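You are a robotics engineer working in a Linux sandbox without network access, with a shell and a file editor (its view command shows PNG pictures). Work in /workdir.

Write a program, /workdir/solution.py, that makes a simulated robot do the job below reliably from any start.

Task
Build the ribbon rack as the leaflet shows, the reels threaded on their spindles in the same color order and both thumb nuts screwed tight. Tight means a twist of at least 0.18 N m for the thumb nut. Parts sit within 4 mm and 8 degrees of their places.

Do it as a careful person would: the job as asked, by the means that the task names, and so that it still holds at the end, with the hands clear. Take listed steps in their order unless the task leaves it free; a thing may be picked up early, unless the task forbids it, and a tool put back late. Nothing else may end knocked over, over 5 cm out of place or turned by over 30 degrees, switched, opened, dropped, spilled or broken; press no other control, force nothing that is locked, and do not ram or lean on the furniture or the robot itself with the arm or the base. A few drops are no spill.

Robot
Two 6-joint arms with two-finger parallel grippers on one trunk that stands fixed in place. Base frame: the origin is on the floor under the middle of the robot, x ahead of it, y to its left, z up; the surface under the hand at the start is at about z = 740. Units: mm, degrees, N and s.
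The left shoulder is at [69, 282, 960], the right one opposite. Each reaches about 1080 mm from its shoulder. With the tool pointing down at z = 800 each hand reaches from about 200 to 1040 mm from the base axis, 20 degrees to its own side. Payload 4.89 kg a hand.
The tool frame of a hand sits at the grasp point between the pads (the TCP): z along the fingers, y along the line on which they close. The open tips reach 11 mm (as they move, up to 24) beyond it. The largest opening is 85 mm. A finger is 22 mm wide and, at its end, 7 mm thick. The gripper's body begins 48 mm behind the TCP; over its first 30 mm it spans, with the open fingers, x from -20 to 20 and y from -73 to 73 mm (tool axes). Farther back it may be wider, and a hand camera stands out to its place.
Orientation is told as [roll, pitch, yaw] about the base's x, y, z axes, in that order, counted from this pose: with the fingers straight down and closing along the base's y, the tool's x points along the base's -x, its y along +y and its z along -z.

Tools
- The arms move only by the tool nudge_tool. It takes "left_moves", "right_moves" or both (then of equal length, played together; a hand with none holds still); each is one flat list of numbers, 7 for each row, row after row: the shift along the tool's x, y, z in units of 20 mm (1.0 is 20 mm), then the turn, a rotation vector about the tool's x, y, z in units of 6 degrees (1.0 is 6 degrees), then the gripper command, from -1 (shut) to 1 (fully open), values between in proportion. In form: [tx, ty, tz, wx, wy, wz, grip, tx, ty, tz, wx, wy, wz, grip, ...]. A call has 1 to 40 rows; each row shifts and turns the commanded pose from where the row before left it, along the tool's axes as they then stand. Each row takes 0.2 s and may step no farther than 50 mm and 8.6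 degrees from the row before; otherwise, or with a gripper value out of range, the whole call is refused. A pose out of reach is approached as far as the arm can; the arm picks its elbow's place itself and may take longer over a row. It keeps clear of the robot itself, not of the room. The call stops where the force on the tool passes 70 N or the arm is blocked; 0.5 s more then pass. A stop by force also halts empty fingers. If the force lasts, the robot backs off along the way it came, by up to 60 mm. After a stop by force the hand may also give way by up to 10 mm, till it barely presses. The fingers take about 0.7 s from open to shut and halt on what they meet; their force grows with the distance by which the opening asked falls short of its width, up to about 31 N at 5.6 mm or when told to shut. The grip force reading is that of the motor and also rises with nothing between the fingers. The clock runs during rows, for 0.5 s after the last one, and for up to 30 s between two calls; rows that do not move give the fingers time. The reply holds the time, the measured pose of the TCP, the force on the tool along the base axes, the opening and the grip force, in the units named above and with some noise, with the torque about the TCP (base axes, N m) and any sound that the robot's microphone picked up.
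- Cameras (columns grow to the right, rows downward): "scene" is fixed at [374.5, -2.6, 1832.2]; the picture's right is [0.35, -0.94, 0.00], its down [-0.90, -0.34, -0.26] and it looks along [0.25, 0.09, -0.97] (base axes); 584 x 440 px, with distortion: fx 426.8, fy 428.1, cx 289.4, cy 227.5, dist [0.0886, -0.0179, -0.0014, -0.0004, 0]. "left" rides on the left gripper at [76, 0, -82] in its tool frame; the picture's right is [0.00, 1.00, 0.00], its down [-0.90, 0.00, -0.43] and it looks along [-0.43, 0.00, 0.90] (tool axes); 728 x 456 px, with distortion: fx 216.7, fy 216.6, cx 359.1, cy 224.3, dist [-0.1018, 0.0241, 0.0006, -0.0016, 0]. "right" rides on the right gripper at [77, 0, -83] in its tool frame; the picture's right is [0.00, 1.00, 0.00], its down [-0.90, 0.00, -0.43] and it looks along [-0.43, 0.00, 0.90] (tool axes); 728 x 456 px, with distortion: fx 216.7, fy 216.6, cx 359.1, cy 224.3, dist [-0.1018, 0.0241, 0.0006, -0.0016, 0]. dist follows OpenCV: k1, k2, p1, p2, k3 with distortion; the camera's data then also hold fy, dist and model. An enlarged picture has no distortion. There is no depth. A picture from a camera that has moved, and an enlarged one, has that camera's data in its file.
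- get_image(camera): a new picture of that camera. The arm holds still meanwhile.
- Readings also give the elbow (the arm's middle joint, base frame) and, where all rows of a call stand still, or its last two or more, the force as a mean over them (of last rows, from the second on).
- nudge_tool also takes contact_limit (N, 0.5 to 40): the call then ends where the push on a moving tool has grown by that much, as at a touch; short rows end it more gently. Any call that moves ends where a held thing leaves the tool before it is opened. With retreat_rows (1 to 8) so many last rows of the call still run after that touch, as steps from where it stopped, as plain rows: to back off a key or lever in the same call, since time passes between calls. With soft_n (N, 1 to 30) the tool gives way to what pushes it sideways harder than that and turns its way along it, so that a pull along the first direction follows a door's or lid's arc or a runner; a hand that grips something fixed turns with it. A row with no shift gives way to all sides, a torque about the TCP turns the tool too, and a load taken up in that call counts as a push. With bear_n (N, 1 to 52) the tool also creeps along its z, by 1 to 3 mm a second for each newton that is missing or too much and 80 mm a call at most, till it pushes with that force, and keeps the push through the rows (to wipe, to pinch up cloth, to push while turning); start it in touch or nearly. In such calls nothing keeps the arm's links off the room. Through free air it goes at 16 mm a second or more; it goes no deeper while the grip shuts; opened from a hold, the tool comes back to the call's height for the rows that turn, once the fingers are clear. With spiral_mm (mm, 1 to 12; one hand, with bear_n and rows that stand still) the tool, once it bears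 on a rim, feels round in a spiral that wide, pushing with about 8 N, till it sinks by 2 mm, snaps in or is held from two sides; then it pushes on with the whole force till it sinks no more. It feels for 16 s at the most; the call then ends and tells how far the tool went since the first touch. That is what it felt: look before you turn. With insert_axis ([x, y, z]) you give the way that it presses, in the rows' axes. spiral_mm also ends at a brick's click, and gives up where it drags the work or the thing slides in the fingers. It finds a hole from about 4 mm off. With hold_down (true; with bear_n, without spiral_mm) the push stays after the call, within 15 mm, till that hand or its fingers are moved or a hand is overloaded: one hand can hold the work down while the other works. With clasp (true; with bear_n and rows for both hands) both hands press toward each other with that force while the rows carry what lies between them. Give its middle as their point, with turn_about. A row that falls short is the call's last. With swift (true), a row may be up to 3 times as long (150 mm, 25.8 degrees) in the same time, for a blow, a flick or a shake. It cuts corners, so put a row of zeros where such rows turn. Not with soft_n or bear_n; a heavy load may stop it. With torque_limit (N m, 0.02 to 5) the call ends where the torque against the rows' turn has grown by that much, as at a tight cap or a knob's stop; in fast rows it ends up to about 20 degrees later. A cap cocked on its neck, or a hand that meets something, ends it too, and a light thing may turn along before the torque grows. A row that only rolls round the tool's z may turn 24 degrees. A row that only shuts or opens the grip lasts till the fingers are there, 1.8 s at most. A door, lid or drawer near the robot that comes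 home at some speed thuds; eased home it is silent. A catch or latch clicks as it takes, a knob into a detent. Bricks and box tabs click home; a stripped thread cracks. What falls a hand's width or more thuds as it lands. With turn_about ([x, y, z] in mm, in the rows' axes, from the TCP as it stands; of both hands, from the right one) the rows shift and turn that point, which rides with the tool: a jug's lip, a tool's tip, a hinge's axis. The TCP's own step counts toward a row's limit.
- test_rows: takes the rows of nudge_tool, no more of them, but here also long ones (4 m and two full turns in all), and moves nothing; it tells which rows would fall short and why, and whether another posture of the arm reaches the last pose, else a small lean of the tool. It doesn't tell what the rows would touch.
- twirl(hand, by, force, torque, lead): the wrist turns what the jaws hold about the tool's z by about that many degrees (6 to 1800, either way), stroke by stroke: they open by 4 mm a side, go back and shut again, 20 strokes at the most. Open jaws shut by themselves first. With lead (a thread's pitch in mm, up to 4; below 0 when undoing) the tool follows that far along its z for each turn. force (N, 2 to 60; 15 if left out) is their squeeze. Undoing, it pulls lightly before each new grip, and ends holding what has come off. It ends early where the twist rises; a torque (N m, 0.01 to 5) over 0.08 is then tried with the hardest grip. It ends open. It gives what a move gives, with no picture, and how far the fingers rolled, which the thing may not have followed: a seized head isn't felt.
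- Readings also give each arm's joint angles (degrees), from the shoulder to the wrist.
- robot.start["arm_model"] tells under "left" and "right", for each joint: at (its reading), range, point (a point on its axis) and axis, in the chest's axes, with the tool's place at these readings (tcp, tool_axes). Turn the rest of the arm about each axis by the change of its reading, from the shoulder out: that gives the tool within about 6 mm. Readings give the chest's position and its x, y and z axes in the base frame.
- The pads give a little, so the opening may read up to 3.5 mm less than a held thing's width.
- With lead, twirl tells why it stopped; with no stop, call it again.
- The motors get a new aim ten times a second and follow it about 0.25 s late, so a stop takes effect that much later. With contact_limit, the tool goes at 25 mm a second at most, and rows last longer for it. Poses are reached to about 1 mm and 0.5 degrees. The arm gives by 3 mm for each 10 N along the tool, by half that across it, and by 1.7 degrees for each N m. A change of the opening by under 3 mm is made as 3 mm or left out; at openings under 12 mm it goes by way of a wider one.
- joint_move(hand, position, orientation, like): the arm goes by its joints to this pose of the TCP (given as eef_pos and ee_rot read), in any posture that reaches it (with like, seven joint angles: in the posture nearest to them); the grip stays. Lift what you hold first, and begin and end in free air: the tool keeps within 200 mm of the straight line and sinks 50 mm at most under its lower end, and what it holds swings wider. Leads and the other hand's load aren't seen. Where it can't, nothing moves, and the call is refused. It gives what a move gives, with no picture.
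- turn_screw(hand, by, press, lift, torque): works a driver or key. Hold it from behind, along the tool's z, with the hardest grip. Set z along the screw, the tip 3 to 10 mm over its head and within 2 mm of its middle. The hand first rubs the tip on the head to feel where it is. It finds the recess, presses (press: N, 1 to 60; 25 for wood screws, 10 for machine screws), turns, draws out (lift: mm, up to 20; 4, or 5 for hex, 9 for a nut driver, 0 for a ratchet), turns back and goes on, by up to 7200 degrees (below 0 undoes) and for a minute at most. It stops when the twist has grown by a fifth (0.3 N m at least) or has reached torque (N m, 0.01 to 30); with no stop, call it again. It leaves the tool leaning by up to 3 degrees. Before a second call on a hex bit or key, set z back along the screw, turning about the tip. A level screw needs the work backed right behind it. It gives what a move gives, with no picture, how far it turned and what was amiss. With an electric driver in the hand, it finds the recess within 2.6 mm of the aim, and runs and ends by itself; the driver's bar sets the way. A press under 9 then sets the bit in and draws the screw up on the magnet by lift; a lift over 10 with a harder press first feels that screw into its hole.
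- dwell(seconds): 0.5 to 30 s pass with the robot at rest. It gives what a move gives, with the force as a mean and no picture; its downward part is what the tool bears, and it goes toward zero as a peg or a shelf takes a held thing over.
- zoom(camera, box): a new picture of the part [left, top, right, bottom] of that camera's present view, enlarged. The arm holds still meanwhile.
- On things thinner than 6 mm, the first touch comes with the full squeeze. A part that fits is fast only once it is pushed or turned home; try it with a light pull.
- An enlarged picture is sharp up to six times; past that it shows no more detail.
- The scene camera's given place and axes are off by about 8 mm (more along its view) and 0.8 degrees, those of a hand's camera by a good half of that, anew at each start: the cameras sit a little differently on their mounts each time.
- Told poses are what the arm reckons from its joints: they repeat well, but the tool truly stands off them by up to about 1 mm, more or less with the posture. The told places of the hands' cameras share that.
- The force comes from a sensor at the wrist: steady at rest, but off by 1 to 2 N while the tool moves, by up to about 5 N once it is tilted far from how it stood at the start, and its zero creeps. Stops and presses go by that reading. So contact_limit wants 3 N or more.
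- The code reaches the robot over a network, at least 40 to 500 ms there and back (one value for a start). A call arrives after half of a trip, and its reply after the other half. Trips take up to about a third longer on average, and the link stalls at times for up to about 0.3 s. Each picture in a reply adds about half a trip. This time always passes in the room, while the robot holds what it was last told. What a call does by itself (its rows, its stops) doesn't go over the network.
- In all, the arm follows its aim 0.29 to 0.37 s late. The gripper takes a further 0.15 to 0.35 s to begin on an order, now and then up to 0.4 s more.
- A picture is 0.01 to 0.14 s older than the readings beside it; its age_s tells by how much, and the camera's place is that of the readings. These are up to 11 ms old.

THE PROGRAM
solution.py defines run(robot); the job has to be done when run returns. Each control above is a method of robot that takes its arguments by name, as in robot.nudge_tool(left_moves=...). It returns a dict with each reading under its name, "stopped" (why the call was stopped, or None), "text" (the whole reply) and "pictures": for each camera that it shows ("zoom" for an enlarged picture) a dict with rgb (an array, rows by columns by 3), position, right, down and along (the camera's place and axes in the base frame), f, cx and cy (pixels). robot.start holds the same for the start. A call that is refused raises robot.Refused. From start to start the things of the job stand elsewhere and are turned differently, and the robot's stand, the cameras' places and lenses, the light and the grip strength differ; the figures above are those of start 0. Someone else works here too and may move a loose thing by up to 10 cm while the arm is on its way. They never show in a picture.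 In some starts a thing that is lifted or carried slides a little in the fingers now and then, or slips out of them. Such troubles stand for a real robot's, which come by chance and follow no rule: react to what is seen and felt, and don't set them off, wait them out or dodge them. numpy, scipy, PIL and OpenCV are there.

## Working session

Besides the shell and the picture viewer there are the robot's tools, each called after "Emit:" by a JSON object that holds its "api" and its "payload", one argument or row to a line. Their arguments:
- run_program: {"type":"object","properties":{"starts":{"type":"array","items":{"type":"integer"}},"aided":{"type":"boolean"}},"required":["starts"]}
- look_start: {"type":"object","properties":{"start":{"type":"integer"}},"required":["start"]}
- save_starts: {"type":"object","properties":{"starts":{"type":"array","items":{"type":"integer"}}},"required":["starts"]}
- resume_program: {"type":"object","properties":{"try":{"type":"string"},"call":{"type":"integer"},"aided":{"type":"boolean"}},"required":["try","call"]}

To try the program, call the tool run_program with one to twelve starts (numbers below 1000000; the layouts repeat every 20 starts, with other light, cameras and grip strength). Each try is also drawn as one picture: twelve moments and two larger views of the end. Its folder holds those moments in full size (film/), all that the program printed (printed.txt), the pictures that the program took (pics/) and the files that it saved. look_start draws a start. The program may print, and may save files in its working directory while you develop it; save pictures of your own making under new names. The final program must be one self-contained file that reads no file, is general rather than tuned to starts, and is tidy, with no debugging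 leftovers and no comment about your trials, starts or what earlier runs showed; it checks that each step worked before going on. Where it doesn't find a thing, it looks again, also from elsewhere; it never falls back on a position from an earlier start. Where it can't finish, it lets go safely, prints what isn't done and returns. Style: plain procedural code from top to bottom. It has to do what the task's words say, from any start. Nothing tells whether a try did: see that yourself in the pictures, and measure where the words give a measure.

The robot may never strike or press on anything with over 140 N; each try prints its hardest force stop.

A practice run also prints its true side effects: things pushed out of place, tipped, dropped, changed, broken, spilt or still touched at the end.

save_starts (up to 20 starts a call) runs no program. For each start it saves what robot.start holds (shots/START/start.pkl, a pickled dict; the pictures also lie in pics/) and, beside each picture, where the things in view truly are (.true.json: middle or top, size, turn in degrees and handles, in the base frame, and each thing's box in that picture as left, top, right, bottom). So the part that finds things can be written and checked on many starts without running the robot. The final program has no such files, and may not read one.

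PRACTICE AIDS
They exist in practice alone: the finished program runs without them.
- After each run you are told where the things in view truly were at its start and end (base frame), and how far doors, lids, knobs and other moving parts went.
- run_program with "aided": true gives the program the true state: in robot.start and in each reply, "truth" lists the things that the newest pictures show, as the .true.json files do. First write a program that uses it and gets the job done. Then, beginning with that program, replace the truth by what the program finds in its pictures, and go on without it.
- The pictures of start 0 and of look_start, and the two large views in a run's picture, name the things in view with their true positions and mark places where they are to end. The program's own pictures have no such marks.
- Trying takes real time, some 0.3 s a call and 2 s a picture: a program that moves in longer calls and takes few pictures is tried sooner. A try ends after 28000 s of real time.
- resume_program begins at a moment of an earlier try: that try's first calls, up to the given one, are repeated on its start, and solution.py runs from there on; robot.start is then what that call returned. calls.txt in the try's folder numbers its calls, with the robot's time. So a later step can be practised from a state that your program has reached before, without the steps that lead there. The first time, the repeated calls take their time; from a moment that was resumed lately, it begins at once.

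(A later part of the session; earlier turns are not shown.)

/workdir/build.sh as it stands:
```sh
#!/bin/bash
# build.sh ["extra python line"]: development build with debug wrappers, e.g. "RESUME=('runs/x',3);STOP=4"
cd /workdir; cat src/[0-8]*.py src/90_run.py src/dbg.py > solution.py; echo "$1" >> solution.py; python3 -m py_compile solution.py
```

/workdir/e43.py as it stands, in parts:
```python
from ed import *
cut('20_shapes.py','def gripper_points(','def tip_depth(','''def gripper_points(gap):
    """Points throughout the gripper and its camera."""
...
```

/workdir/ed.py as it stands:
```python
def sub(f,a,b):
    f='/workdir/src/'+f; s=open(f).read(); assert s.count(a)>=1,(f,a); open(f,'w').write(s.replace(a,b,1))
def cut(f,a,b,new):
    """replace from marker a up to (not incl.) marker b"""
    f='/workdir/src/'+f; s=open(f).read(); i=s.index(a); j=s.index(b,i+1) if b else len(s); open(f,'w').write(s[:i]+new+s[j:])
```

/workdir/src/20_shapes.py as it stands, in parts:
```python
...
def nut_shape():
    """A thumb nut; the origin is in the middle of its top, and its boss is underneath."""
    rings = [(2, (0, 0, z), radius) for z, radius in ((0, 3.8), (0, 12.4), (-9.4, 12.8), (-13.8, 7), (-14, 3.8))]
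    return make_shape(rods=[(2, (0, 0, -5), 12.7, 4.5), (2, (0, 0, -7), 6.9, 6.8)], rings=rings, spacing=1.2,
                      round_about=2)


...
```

```bash
cd /workdir && python3 - <<'E'
from ed import *
sub('20_shapes.py','(0, 12.4), (-9.4, 12.8)','(0, 12.6), (-9.4, 13)')
sub('20_shapes.py','(2, (0, 0, -5), 12.7, 4.5)','(2, (0, 0, -5), 12.9, 4.5)')
E
grep -n "def nut_shape" -A5 src/20_shapes.py; ./build.sh "MAXSET=14;LIMIT=1000"
```

```text
106:def nut_shape():
107-    """A thumb nut; the origin is in the middle of its top, and its boss is underneath."""
108-    rings = [(2, (0, 0, z), radius) for z, radius in ((0, 3.8), (0, 12.6), (-9.4, 13), (-13.8, 7), (-14, 3.8))]
109-    return make_shape(rods=[(2, (0, 0, -5), 12.9, 4.5), (2, (0, 0, -7), 6.9, 6.8)], rings=rings, spacing=1.2,
110-                      round_about=2)
111-
```

Emit:
{"api": "run_program", "payload": {
  "starts": [239,413,429,430,431,432,433,434,435,436,437,438],
  "aided": true
}}

```text
start 239: the program ran to its end; ended at 1832 s after 623 calls; force stops 0; side effects: none; picture: runs/061_start239/film.png
truly, at the start (base frame, mm): rack base middle [585.0, -50.0, 759.0], turned -90.0 degrees; slotted side middle [625.0, 105.0, 793.0], turned -90.0 degrees; keeper strip middle [479.0, 389.0, 752.0], turned -9.0 degrees; slotted side middle [625.0, 165.0, 793.0], turned -90.0 degrees; keeper strip middle [511.0, 201.0, 756.0], turned 162.0 degrees; spindle middle [615.0, 286.0, 765.0], turned 90.0 degrees; ribbon reel middle [850.0, -272.0, 751.0], turned 35.0 degrees; ribbon reel middle [456.0, -254.0, 759.0], turned 120.0 degrees; ribbon reel middle [542.0, -448.0, 759.0], turned 127.0 degrees; ribbon reel middle [646.0, -218.0, 759.0], turned 12.0 degrees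; spindle middle [615.0, 336.0, 765.0], turned 90.0 degrees; ribbon reel middle [395.0, -360.0, 759.0], turned 57.0 degrees; ribbon reel middle [653.0, -446.0, 759.0], turned 155.0 degrees; ribbon reel middle [408.0, -114.0, 759.0], turned -137.0 degrees; ribbon reel middle [575.0, -324.0, 759.0], turned -20.0 degrees; guide hoop middle [435.0, 135.0, 774.0], turned -90.0 degrees
truly, at the end (base frame, mm): rack base middle [585.0, -47.0, 759.0], turned -91.0 degrees; slotted side middle [600.0, 22.0, 797.0], turned -91.0 degrees; keeper strip middle [600.0, 21.0, 825.0], turned -91.0 degrees; slotted side middle [596.0, -116.0, 797.0], turned -91.0 degrees; keeper strip middle [596.0, -116.0, 825.0], turned 89.0 degrees; spindle middle [634.0, -46.0, 805.0], turned 178.0 degrees; ribbon reel middle [563.0, 3.0, 803.0], turned -1.0 degrees; ribbon reel middle [563.0, -19.0, 803.0], turned -1.0 degrees; ribbon reel middle [561.0, -69.0, 803.0], turned 178.0 degrees; ribbon reel middle [561.0, -91.0, 803.0], turned -2.0 degrees; spindle middle [562.0, -44.0, 805.0], turned 178.0 degrees; ribbon reel middle [635.0, 1.0, 803.0], turned -2.0 degrees; ribbon reel middle [634.0, -21.0, 803.0], turned -2.0 degrees; ribbon reel middle [633.0, -71.0, 803.0], turned 178.0 degrees; ribbon reel middle [632.0, -93.0, 803.0], turned -2.0 degrees; guide hoop middle [511.0, -45.0, 779.0], turned -91.0 degrees
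The ribbon rack is built.

start 413: the program ran to its end; ended at 1448 s after 580 calls; force stops 0; side effects: none; picture: runs/061_start413/film.png
truly, at the start (base frame, mm): rack base middle [735.0, 50.0, 759.0], turned -90.0 degrees; slotted side middle [775.0, 205.0, 793.0], turned -90.0 degrees; keeper strip middle [542.0, 288.0, 756.0], turned -175.0 degrees; slotted side middle [775.0, 265.0, 793.0], turned -90.0 degrees; keeper strip middle [535.0, 478.0, 752.0], turned 9.0 degrees; spindle middle [765.0, 386.0, 765.0], turned 90.0 degrees; ribbon reel middle [881.0, -231.0, 756.0], turned 106.0 degrees; ribbon reel middle [710.0, -352.0, 759.0], turned -19.0 degrees; ribbon reel middle [694.0, -231.0, 759.0], turned -33.0 degrees; ribbon reel middle [785.0, -151.0, 759.0], turned 87.0 degrees; spindle middle [765.0, 436.0, 765.0], turned 90.0 degrees; ribbon reel middle [524.0, -126.0, 757.0], turned -93.0 degrees; ribbon reel middle [816.0, -350.0, 759.0], turned -79.0 degrees; ribbon reel middle [681.0, -125.0, 759.0], turned 33.0 degrees; ribbon reel middle [582.0, -322.0, 759.0], turned -34.0 degrees; guide hoop middle [585.0, 235.0, 774.0], turned -90.0 degrees
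truly, at the end (base frame, mm): rack base middle [735.0, 50.0, 759.0], turned -90.0 degrees; slotted side middle [749.0, -19.0, 797.0], turned -90.0 degrees; keeper strip middle [749.0, -19.0, 825.0], turned -89.0 degrees; slotted side middle [749.0, 119.0, 797.0], turned -90.0 degrees; keeper strip middle [748.0, 120.0, 825.0], turned -90.0 degrees; spindle middle [714.0, 50.0, 805.0], turned -180.0 degrees; ribbon reel middle [714.0, 97.0, 803.0], turned 0.0 degrees; ribbon reel middle [714.0, 75.0, 803.0], turned -180.0 degrees; ribbon reel middle [714.0, 25.0, 803.0], turned 0.0 degrees; ribbon reel middle [714.0, 3.0, 803.0], turned -180.0 degrees; spindle middle [785.0, 50.0, 805.0], turned 180.0 degrees; ribbon reel middle [785.0, 97.0, 803.0], turned -180.0 degrees; ribbon reel middle [785.0, 75.0, 803.0], turned 180.0 degrees; ribbon reel middle [785.0, 25.0, 803.0], turned 180.0 degrees; ribbon reel middle [785.0, 3.0, 803.0], turned 0.0 degrees; guide hoop middle [663.0, 50.0, 778.0], turned -90.0 degrees
The ribbon rack is built.

start 429: the program ran to its end; ended at 1412 s after 564 calls; force stops 0; side effects: none; picture: runs/061_start429/film.png
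truly, at the start (base frame, mm): rack base middle [635.0, 50.0, 759.0], turned -90.0 degrees; slotted side middle [675.0, 205.0, 793.0], turned -90.0 degrees; keeper strip middle [465.0, 423.0, 756.0], turned -18.0 degrees; slotted side middle [675.0, 265.0, 793.0], turned -90.0 degrees; keeper strip middle [530.0, 395.0, 756.0], turned 0.0 degrees; spindle middle [665.0, 386.0, 765.0], turned 90.0 degrees; ribbon reel middle [725.0, -222.0, 759.0], turned 127.0 degrees; ribbon reel middle [457.0, -105.0, 759.0], turned 47.0 degrees; ribbon reel middle [617.0, -310.0, 759.0], turned -94.0 degrees; ribbon reel middle [700.0, -130.0, 759.0], turned -90.0 degrees; spindle middle [665.0, 436.0, 765.0], turned 90.0 degrees; ribbon reel middle [489.0, -323.0, 759.0], turned 122.0 degrees; ribbon reel middle [746.0, -372.0, 759.0], turned 169.0 degrees; ribbon reel middle [475.0, 43.0, 759.0], turned -112.0 degrees; ribbon reel middle [443.0, -204.0, 759.0], turned -87.0 degrees; guide hoop middle [485.0, 235.0, 774.0], turned -90.0 degrees
truly, at the end (base frame, mm): rack base middle [637.0, 50.0, 759.0], turned -89.0 degrees; slotted side middle [649.0, 119.0, 797.0], turned -88.0 degrees; keeper strip middle [649.0, 119.0, 825.0], turned -88.0 degrees; slotted side middle [653.0, -19.0, 797.0], turned -89.0 degrees; keeper strip middle [653.0, -18.0, 825.0], turned -88.0 degrees; spindle middle [687.0, 52.0, 805.0], turned -179.0 degrees; ribbon reel middle [615.0, 97.0, 803.0], turned 1.0 degrees; ribbon reel middle [615.0, 75.0, 803.0], turned 1.0 degrees; ribbon reel middle [616.0, 25.0, 803.0], turned 1.0 degrees; ribbon reel middle [616.0, 3.0, 803.0], turned 1.0 degrees; spindle middle [615.0, 50.0, 805.0], turned -179.0 degrees; ribbon reel middle [686.0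, 99.0, 803.0], turned 1.0 degrees; ribbon reel middle [686.0, 77.0, 803.0], turned 1.0 degrees; ribbon reel middle [688.0, 27.0, 803.0], turned 1.0 degrees; ribbon reel middle [688.0, 5.0, 803.0], turned 1.0 degrees; guide hoop middle [565.0, 49.0, 778.0], turned -89.0 degrees
The ribbon rack is built.

start 430: the program ran to its end; ended at 1521 s after 571 calls; force stops 0; side effects: none; picture: runs/061_start430/film.png
truly, at the start (base frame, mm): rack base middle [685.0, 0.0, 759.0], turned -90.0 degrees; slotted side middle [725.0, 155.0, 793.0], turned -90.0 degrees; keeper strip middle [489.0, 405.0, 752.0], turned 35.0 degrees; slotted side middle [725.0, 215.0, 793.0], turned -90.0 degrees; keeper strip middle [590.0, 216.0, 756.0], turned 179.0 degrees; spindle middle [715.0, 336.0, 765.0], turned 90.0 degrees; ribbon reel middle [770.0, -274.0, 759.0], turned -63.0 degrees; ribbon reel middle [536.0, -137.0, 759.0], turned -19.0 degrees; ribbon reel middle [533.0, -351.0, 759.0], turned 10.0 degrees; ribbon reel middle [750.0, -180.0, 759.0], turned -90.0 degrees; spindle middle [715.0, 386.0, 765.0], turned 90.0 degrees; ribbon reel middle [515.0, -252.0, 759.0], turned 174.0 degrees; ribbon reel middle [778.0, -427.0, 759.0], turned -128.0 degrees; ribbon reel middle [650.0, -180.0, 759.0], turned -90.0 degrees; ribbon reel middle [640.0, -382.0, 759.0], turned 118.0 degrees; guide hoop middle [535.0, 185.0, 774.0], turned -90.0 degrees
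truly, at the end (base frame, mm): rack base middle [685.0, 0.0, 759.0], turned -90.0 degrees; slotted side middle [698.0, -69.0, 797.0], turned -90.0 degrees; keeper strip middle [699.0, 70.0, 825.0], turned 91.0 degrees; slotted side middle [699.0, 69.0, 797.0], turned -90.0 degrees; keeper strip middle [697.0, -70.0, 825.0], turned -90.0 degrees; spindle middle [735.0, -2.0, 805.0], turned 180.0 degrees; ribbon reel middle [663.0, 47.0, 803.0], turned 180.0 degrees; ribbon reel middle [663.0, 25.0, 803.0], turned 180.0 degrees; ribbon reel middle [662.0, -25.0, 803.0], turned 180.0 degrees; ribbon reel middle [663.0, -47.0, 803.0], turned 0.0 degrees; spindle middle [663.0, 0.0, 805.0], turned 180.0 degrees; ribbon reel middle [735.0, 45.0, 803.0], turned 180.0 degrees; ribbon reel middle [735.0, 23.0, 803.0], turned 180.0 degrees; ribbon reel middle [735.0, -27.0, 803.0], turned 0.0 degrees; guide hoop middle [613.0, 1.0, 778.0], turned -90.0 degrees; thumb nut middle [698.0, -69.0, 840.0], turned -162.0 degrees
The ribbon rack is built.

start 431: the program ran to its end; ended at 1530 s after 567 calls; force stops 0; side effects: none; picture: runs/061_start431/film.png
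truly, at the start (base frame, mm): rack base middle [735.0, 0.0, 759.0], turned -90.0 degrees; slotted side middle [775.0, 155.0, 793.0], turned -90.0 degrees; keeper strip middle [575.0, 345.0, 756.0], turned 0.0 degrees; slotted side middle [775.0, 215.0, 793.0], turned -90.0 degrees; keeper strip middle [630.0, 345.0, 756.0], turned 0.0 degrees; spindle middle [765.0, 336.0, 765.0], turned 90.0 degrees; ribbon reel middle [896.0, -261.0, 751.0], turned -59.0 degrees; ribbon reel middle [553.0, -192.0, 759.0], turned 167.0 degrees; ribbon reel middle [597.0, -369.0, 759.0], turned 15.0 degrees; ribbon reel middle [786.0, -264.0, 759.0], turned -162.0 degrees; spindle middle [765.0, 386.0, 765.0], turned 90.0 degrees; ribbon reel middle [590.0, -65.0, 759.0], turned -156.0 degrees; ribbon reel middle [664.0, -283.0, 759.0], turned 30.0 degrees; ribbon reel middle [723.0, -165.0, 759.0], turned -5.0 degrees; ribbon reel middle [698.0, -395.0, 759.0], turned -34.0 degrees; guide hoop middle [585.0, 185.0, 774.0], turned -90.0 degrees
truly, at the end (base frame, mm): rack base middle [735.0, 0.0, 759.0], turned -90.0 degrees; slotted side middle [749.0, -69.0, 797.0], turned -90.0 degrees; keeper strip middle [749.0, 69.0, 825.0], turned -90.0 degrees; slotted side middle [748.0, 69.0, 797.0], turned -90.0 degrees; keeper strip middle [748.0, -69.0, 825.0], turned -90.0 degrees; spindle middle [784.0, 2.0, 805.0], turned 180.0 degrees; ribbon reel middle [712.0, 49.0, 803.0], turned -180.0 degrees; ribbon reel middle [712.0, 27.0, 803.0], turned 0.0 degrees; ribbon reel middle [712.0, -23.0, 803.0], turned -180.0 degrees; ribbon reel middle [712.0, -45.0, 803.0], turned 0.0 degrees; spindle middle [712.0, 2.0, 805.0], turned -180.0 degrees; ribbon reel middle [784.0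, 49.0, 803.0], turned 180.0 degrees; ribbon reel middle [784.0, 27.0, 803.0], turned 0.0 degrees; ribbon reel middle [784.0, -23.0, 803.0], turned 0.0 degrees; ribbon reel middle [784.0, -45.0, 803.0], turned 0.0 degrees; guide hoop middle [663.0, 0.0, 778.0], turned -90.0 degrees
The ribbon rack is built.

start 432: the program ran to its end; ended at 1447 s after 572 calls; force stops 0; side effects: none; picture: runs/061_start432/film.png
truly, at the start (base frame, mm): rack base middle [685.0, 50.0, 759.0], turned -90.0 degrees; slotted side middle [725.0, 205.0, 793.0], turned -90.0 degrees; keeper strip middle [479.0, 362.0, 752.0], turned 16.0 degrees; slotted side middle [725.0, 265.0, 793.0], turned -90.0 degrees; keeper strip middle [498.0, 201.0, 756.0], turned -167.0 degrees; spindle middle [715.0, 386.0, 765.0], turned 90.0 degrees; ribbon reel middle [821.0, -227.0, 758.0], turned -103.0 degrees; ribbon reel middle [492.0, -50.0, 759.0], turned -125.0 degrees; ribbon reel middle [595.0, -384.0, 758.0], turned -159.0 degrees; ribbon reel middle [729.0, -107.0, 759.0], turned -177.0 degrees; spindle middle [715.0, 436.0, 765.0], turned 90.0 degrees; ribbon reel middle [510.0, -216.0, 759.0], turned 26.0 degrees; ribbon reel middle [749.0, -353.0, 759.0], turned -139.0 degrees; ribbon reel middle [650.0, -102.0, 759.0], turned 170.0 degrees; ribbon reel middle [661.0, -246.0, 759.0], turned 75.0 degrees; guide hoop middle [535.0, 235.0, 774.0], turned -90.0 degrees
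truly, at the end (base frame, mm): rack base middle [685.0, 50.0, 759.0], turned -90.0 degrees; slotted side middle [698.0, 119.0, 797.0], turned -90.0 degrees; keeper strip middle [699.0, -19.0, 825.0], turned 90.0 degrees; slotted side middle [699.0, -19.0, 797.0], turned -90.0 degrees; keeper strip middle [698.0, 118.0, 825.0], turned -89.0 degrees; spindle middle [735.0, 50.0, 805.0], turned -180.0 degrees; ribbon reel middle [663.0, 97.0, 803.0], turned -180.0 degrees; ribbon reel middle [663.0, 75.0, 803.0], turned -180.0 degrees; ribbon reel middle [663.0, 25.0, 803.0], turned -180.0 degrees; ribbon reel middle [663.0, 3.0, 803.0], turned -180.0 degrees; spindle middle [663.0, 50.0, 805.0], turned -180.0 degrees; ribbon reel middle [735.0, 97.0, 803.0], turned 0.0 degrees; ribbon reel middle [735.0, 75.0, 803.0], turned -180.0 degrees; ribbon reel middle [735.0, 25.0, 803.0], turned 0.0 degrees; ribbon reel middle [736.0, 2.0, 803.0], turned -180.0 degrees; guide hoop middle [613.0, 50.0, 778.0], turned -90.0 degrees
The ribbon rack is built.

start 433: the program ran to its end; ended at 1788 s after 628 calls; force stops 0; side effects: none; picture: runs/061_start433/film.png
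truly, at the start (base frame, mm): rack base middle [735.0, 50.0, 759.0], turned -90.0 degrees; slotted side middle [775.0, 205.0, 793.0], turned -90.0 degrees; keeper strip middle [542.0, 288.0, 756.0], turned -175.0 degrees; slotted side middle [775.0, 265.0, 793.0], turned -90.0 degrees; keeper strip middle [535.0, 478.0, 752.0], turned 9.0 degrees; spindle middle [765.0, 386.0, 765.0], turned 90.0 degrees; ribbon reel middle [881.0, -231.0, 756.0], turned 106.0 degrees; ribbon reel middle [710.0, -352.0, 759.0], turned -19.0 degrees; ribbon reel middle [694.0, -231.0, 759.0], turned -33.0 degrees; ribbon reel middle [785.0, -151.0, 759.0], turned 87.0 degrees; spindle middle [765.0, 436.0, 765.0], turned 90.0 degrees; ribbon reel middle [524.0, -126.0, 757.0], turned -93.0 degrees; ribbon reel middle [816.0, -350.0, 759.0], turned -79.0 degrees; ribbon reel middle [681.0, -125.0, 759.0], turned 33.0 degrees; ribbon reel middle [582.0, -322.0, 759.0], turned -34.0 degrees; guide hoop middle [585.0, 235.0, 774.0], turned -90.0 degrees
truly, at the end (base frame, mm): rack base middle [732.0, 50.0, 759.0], turned -89.0 degrees; slotted side middle [745.0, 120.0, 797.0], turned -89.0 degrees; keeper strip middle [747.0, -18.0, 825.0], turned -89.0 degrees; slotted side middle [747.0, -18.0, 797.0], turned -89.0 degrees; keeper strip middle [744.0, 120.0, 825.0], turned -89.0 degrees; spindle middle [782.0, 50.0, 805.0], turned -179.0 degrees; ribbon reel middle [710.0, 97.0, 803.0], turned 1.0 degrees; ribbon reel middle [710.0, 75.0, 803.0], turned -179.0 degrees; ribbon reel middle [711.0, 24.0, 803.0], turned 1.0 degrees; ribbon reel middle [711.0, 2.0, 803.0], turned -179.0 degrees; spindle middle [710.0, 50.0, 805.0], turned -179.0 degrees; ribbon reel middle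 [781.0, 97.0, 803.0], turned -179.0 degrees; ribbon reel middle [782.0, 75.0, 803.0], turned -179.0 degrees; ribbon reel middle [782.0, 25.0, 803.0], turned -179.0 degrees; ribbon reel middle [783.0, 3.0, 803.0], turned 1.0 degrees; guide hoop middle [659.0, 50.0, 778.0], turned -89.0 degrees
The ribbon rack is built.

start 434: the program ran to its end; ended at 1655 s after 622 calls; force stops 0; side effects: none; picture: runs/061_start434/film.png
truly, at the start (base frame, mm): rack base middle [685.0, -50.0, 759.0], turned -90.0 degrees; slotted side middle [725.0, 105.0, 793.0], turned -90.0 degrees; keeper strip middle [497.0, 292.0, 756.0], turned -177.0 degrees; slotted side middle [725.0, 165.0, 793.0], turned -90.0 degrees; keeper strip middle [588.0, 214.0, 756.0], turned -16.0 degrees; spindle middle [715.0, 286.0, 765.0], turned 90.0 degrees; ribbon reel middle [723.0, -319.0, 759.0], turned 140.0 degrees; ribbon reel middle [620.0, -311.0, 759.0], turned 61.0 degrees; ribbon reel middle [663.0, -472.0, 759.0], turned -4.0 degrees; ribbon reel middle [750.0, -230.0, 759.0], turned -90.0 degrees; spindle middle [715.0, 336.0, 765.0], turned 90.0 degrees; ribbon reel middle [532.0, -364.0, 759.0], turned -76.0 degrees; ribbon reel middle [777.0, -434.0, 759.0], turned -176.0 degrees; ribbon reel middle [481.0, 22.0, 758.0], turned 49.0 degrees; ribbon reel middle [608.0, -401.0, 759.0], turned -179.0 degrees; guide hoop middle [535.0, 135.0, 774.0], turned -90.0 degrees
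truly, at the end (base frame, mm): rack base middle [685.0, -49.0, 759.0], turned -90.0 degrees; slotted side middle [698.0, -118.0, 797.0], turned -90.0 degrees; keeper strip middle [698.0, 20.0, 825.0], turned -90.0 degrees; slotted side middle [699.0, 20.0, 797.0], turned -90.0 degrees; keeper strip middle [699.0, -118.0, 825.0], turned -90.0 degrees; spindle middle [662.0, -49.0, 805.0], turned 180.0 degrees; ribbon reel middle [662.0, -2.0, 803.0], turned 0.0 degrees; ribbon reel middle [662.0, -24.0, 803.0], turned 0.0 degrees; ribbon reel middle [661.0, -74.0, 803.0], turned 180.0 degrees; ribbon reel middle [662.0, -96.0, 803.0], turned 0.0 degrees; spindle middle [735.0, -49.0, 805.0], turned 180.0 degrees; ribbon reel middle [735.0, -2.0, 803.0], turned 180.0 degrees; ribbon reel middle [735.0, -24.0, 803.0], turned 180.0 degrees; ribbon reel middle [735.0, -74.0, 803.0], turned 180.0 degrees; ribbon reel middle [735.0, -96.0, 803.0], turned 0.0 degrees; guide hoop middle [613.0, -49.0, 778.0], turned -90.0 degrees
The ribbon rack is built.

start 435: the program ran to its end; ended at 1446 s after 562 calls; force stops 0; side effects: none; picture: runs/061_start435/film.png
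truly, at the start (base frame, mm): rack base middle [685.0, 50.0, 759.0], turned -90.0 degrees; slotted side middle [725.0, 205.0, 793.0], turned -90.0 degrees; keeper strip middle [586.0, 252.0, 756.0], turned -21.0 degrees; slotted side middle [725.0, 265.0, 793.0], turned -90.0 degrees; keeper strip middle [518.0, 458.0, 756.0], turned 36.0 degrees; spindle middle [715.0, 386.0, 765.0], turned 90.0 degrees; ribbon reel middle [941.0, -221.0, 751.0], turned 129.0 degrees; ribbon reel middle [519.0, -117.0, 759.0], turned 50.0 degrees; ribbon reel middle [645.0, -256.0, 759.0], turned -2.0 degrees; ribbon reel middle [750.0, -95.0, 759.0], turned -76.0 degrees; spindle middle [715.0, 436.0, 765.0], turned 90.0 degrees; ribbon reel middle [550.0, -220.0, 759.0], turned -90.0 degrees; ribbon reel middle [712.0, -353.0, 759.0], turned 140.0 degrees; ribbon reel middle [474.0, 105.0, 757.0], turned -103.0 degrees; ribbon reel middle [567.0, -310.0, 759.0], turned 71.0 degrees; guide hoop middle [535.0, 235.0, 774.0], turned -90.0 degrees
truly, at the end (base frame, mm): rack base middle [686.0, 50.0, 759.0], turned -90.0 degrees; slotted side middle [700.0, -19.0, 797.0], turned -90.0 degrees; keeper strip middle [700.0, -19.0, 825.0], turned -89.0 degrees; slotted side middle [699.0, 119.0, 797.0], turned -90.0 degrees; keeper strip middle [699.0, 119.0, 825.0], turned 90.0 degrees; spindle middle [663.0, 51.0, 805.0], turned -180.0 degrees; ribbon reel middle [663.0, 98.0, 803.0], turned -180.0 degrees; ribbon reel middle [663.0, 76.0, 803.0], turned 0.0 degrees; ribbon reel middle [663.0, 26.0, 803.0], turned 0.0 degrees; ribbon reel middle [663.0, 4.0, 803.0], turned 0.0 degrees; spindle middle [736.0, 51.0, 805.0], turned 180.0 degrees; ribbon reel middle [735.0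, 98.0, 803.0], turned 180.0 degrees; ribbon reel middle [736.0, 76.0, 803.0], turned 0.0 degrees; ribbon reel middle [735.0, 26.0, 803.0], turned 0.0 degrees; ribbon reel middle [735.0, 4.0, 803.0], turned 180.0 degrees; guide hoop middle [614.0, 50.0, 779.0], turned -90.0 degrees
The ribbon rack is built.

start 436: the program ran to its end; ended at 1529 s after 584 calls; force stops 0; side effects: none; picture: runs/061_start436/film.png
truly, at the start (base frame, mm): rack base middle [635.0, 0.0, 759.0], turned -90.0 degrees; slotted side middle [675.0, 155.0, 793.0], turned -90.0 degrees; keeper strip middle [449.0, 349.0, 756.0], turned -160.0 degrees; slotted side middle [675.0, 215.0, 793.0], turned -90.0 degrees; keeper strip middle [520.0, 317.0, 756.0], turned -177.0 degrees; spindle middle [665.0, 336.0, 765.0], turned 90.0 degrees; ribbon reel middle [784.0, -285.0, 756.0], turned -5.0 degrees; ribbon reel middle [471.0, -191.0, 759.0], turned 154.0 degrees; ribbon reel middle [644.0, -420.0, 759.0], turned -44.0 degrees; ribbon reel middle [700.0, -180.0, 759.0], turned -90.0 degrees; spindle middle [665.0, 386.0, 765.0], turned 90.0 degrees; ribbon reel middle [600.0, -276.0, 759.0], turned 117.0 degrees; ribbon reel middle [755.0, -409.0, 759.0], turned -79.0 degrees; ribbon reel middle [492.0, -108.0, 759.0], turned -99.0 degrees; ribbon reel middle [528.0, -364.0, 759.0], turned 95.0 degrees; guide hoop middle [485.0, 185.0, 774.0], turned -90.0 degrees
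truly, at the end (base frame, mm): rack base middle [635.0, 0.0, 759.0], turned -90.0 degrees; slotted side middle [649.0, -69.0, 797.0], turned -90.0 degrees; keeper strip middle [649.0, 69.0, 825.0], turned -90.0 degrees; slotted side middle [648.0, 69.0, 797.0], turned -90.0 degrees; keeper strip middle [649.0, -69.0, 825.0], turned 91.0 degrees; spindle middle [684.0, 1.0, 805.0], turned -180.0 degrees; ribbon reel middle [612.0, 48.0, 803.0], turned -180.0 degrees; ribbon reel middle [612.0, 26.0, 803.0], turned 0.0 degrees; ribbon reel middle [612.0, -24.0, 803.0], turned 0.0 degrees; ribbon reel middle [612.0, -46.0, 803.0], turned 0.0 degrees; spindle middle [612.0, 1.0, 805.0], turned -180.0 degrees; ribbon reel middle [684.0, 48.0, 803.0], turned 0.0 degrees; ribbon reel middle [684.0, 26.0, 803.0], turned -180.0 degrees; ribbon reel middle [684.0, -24.0, 803.0], turned 0.0 degrees; ribbon reel middle [684.0, -46.0, 803.0], turned -180.0 degrees; guide hoop middle [562.0, -1.0, 778.0], turned -90.0 degrees
The ribbon rack is built.

start 437: the program ran to its end; ended at 1482 s after 574 calls; force stops 0; side effects: none; picture: runs/061_start437/film.png
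truly, at the start (base frame, mm): rack base middle [685.0, 50.0, 759.0], turned -90.0 degrees; slotted side middle [725.0, 205.0, 793.0], turned -90.0 degrees; keeper strip middle [502.0, 479.0, 752.0], turned 28.0 degrees; slotted side middle [725.0, 265.0, 793.0], turned -90.0 degrees; keeper strip middle [696.0, 331.0, 756.0], turned 102.0 degrees; spindle middle [715.0, 386.0, 765.0], turned 90.0 degrees; ribbon reel middle [822.0, -220.0, 758.0], turned 34.0 degrees; ribbon reel middle [545.0, 97.0, 759.0], turned -170.0 degrees; ribbon reel middle [635.0, -346.0, 759.0], turned -180.0 degrees; ribbon reel middle [750.0, -130.0, 759.0], turned -90.0 degrees; spindle middle [715.0, 436.0, 765.0], turned 90.0 degrees; ribbon reel middle [550.0, -220.0, 759.0], turned -90.0 degrees; ribbon reel middle [726.0, -289.0, 759.0], turned -176.0 degrees; ribbon reel middle [539.0, -307.0, 759.0], turned 155.0 degrees; ribbon reel middle [644.0, -185.0, 759.0], turned 81.0 degrees; guide hoop middle [535.0, 235.0, 774.0], turned -90.0 degrees
truly, at the end (base frame, mm): rack base middle [685.0, 50.0, 759.0], turned -90.0 degrees; slotted side middle [699.0, -19.0, 797.0], turned -90.0 degrees; keeper strip middle [698.0, 120.0, 825.0], turned -90.0 degrees; slotted side middle [699.0, 119.0, 797.0], turned -90.0 degrees; keeper strip middle [700.0, -19.0, 825.0], turned 91.0 degrees; spindle middle [735.0, 51.0, 805.0], turned -180.0 degrees; ribbon reel middle [663.0, 97.0, 803.0], turned 0.0 degrees; ribbon reel middle [663.0, 75.0, 803.0], turned -180.0 degrees; ribbon reel middle [664.0, 25.0, 803.0], turned 0.0 degrees; ribbon reel middle [663.0, 3.0, 803.0], turned 0.0 degrees; spindle middle [663.0, 50.0, 805.0], turned -180.0 degrees; ribbon reel middle [735.0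, 98.0, 803.0], turned -180.0 degrees; ribbon reel middle [735.0, 76.0, 803.0], turned -180.0 degrees; ribbon reel middle [736.0, 26.0, 803.0], turned -180.0 degrees; ribbon reel middle [735.0, 4.0, 803.0], turned -180.0 degrees; guide hoop middle [613.0, 51.0, 778.0], turned -90.0 degrees
The ribbon rack is built.

start 438: the program ran to its end; ended at 1515 s after 568 calls; force stops 0; side effects: none; picture: runs/061_start438/film.png
truly, at the start (base frame, mm): rack base middle [585.0, 50.0, 759.0], turned -90.0 degrees; slotted side middle [625.0, 205.0, 793.0], turned -90.0 degrees; keeper strip middle [415.0, 431.0, 756.0], turned 128.0 degrees; slotted side middle [625.0, 265.0, 793.0], turned -90.0 degrees; keeper strip middle [574.0, 470.0, 756.0], turned 90.0 degrees; spindle middle [615.0, 386.0, 765.0], turned 90.0 degrees; ribbon reel middle [678.0, -224.0, 759.0], turned 12.0 degrees; ribbon reel middle [375.0, -11.0, 757.0], turned -144.0 degrees; ribbon reel middle [576.0, -208.0, 759.0], turned 92.0 degrees; ribbon reel middle [651.0, -103.0, 759.0], turned 151.0 degrees; spindle middle [615.0, 436.0, 765.0], turned 90.0 degrees; ribbon reel middle [425.0, -180.0, 759.0], turned 4.0 degrees; ribbon reel middle [462.0, -370.0, 759.0], turned 147.0 degrees; ribbon reel middle [550.0, -130.0, 759.0], turned -90.0 degrees; ribbon reel middle [680.0, -361.0, 759.0], turned -159.0 degrees; guide hoop middle [435.0, 235.0, 774.0], turned -90.0 degrees
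truly, at the end (base frame, mm): rack base middle [584.0, 50.0, 759.0], turned -90.0 degrees; slotted side middle [598.0, -19.0, 797.0], turned -90.0 degrees; keeper strip middle [597.0, -18.0, 825.0], turned 90.0 degrees; slotted side middle [598.0, 119.0, 797.0], turned -90.0 degrees; keeper strip middle [598.0, 119.0, 825.0], turned 90.0 degrees; spindle middle [635.0, 48.0, 805.0], turned -180.0 degrees; ribbon reel middle [563.0, 96.0, 803.0], turned 0.0 degrees; ribbon reel middle [563.0, 74.0, 803.0], turned 180.0 degrees; ribbon reel middle [562.0, 24.0, 803.0], turned 180.0 degrees; ribbon reel middle [563.0, 2.0, 803.0], turned 180.0 degrees; spindle middle [562.0, 49.0, 805.0], turned 180.0 degrees; ribbon reel middle [634.0, 95.0, 803.0], turned -180.0 degrees; ribbon reel middle [634.0, 73.0, 803.0], turned 0.0 degrees; ribbon reel middle [634.0, 23.0, 803.0], turned 0.0 degrees; ribbon reel middle [634.0, 1.0, 803.0], turned 0.0 degrees; guide hoop middle [512.0, 49.0, 778.0], turned -90.0 degrees
The ribbon rack is built.
```

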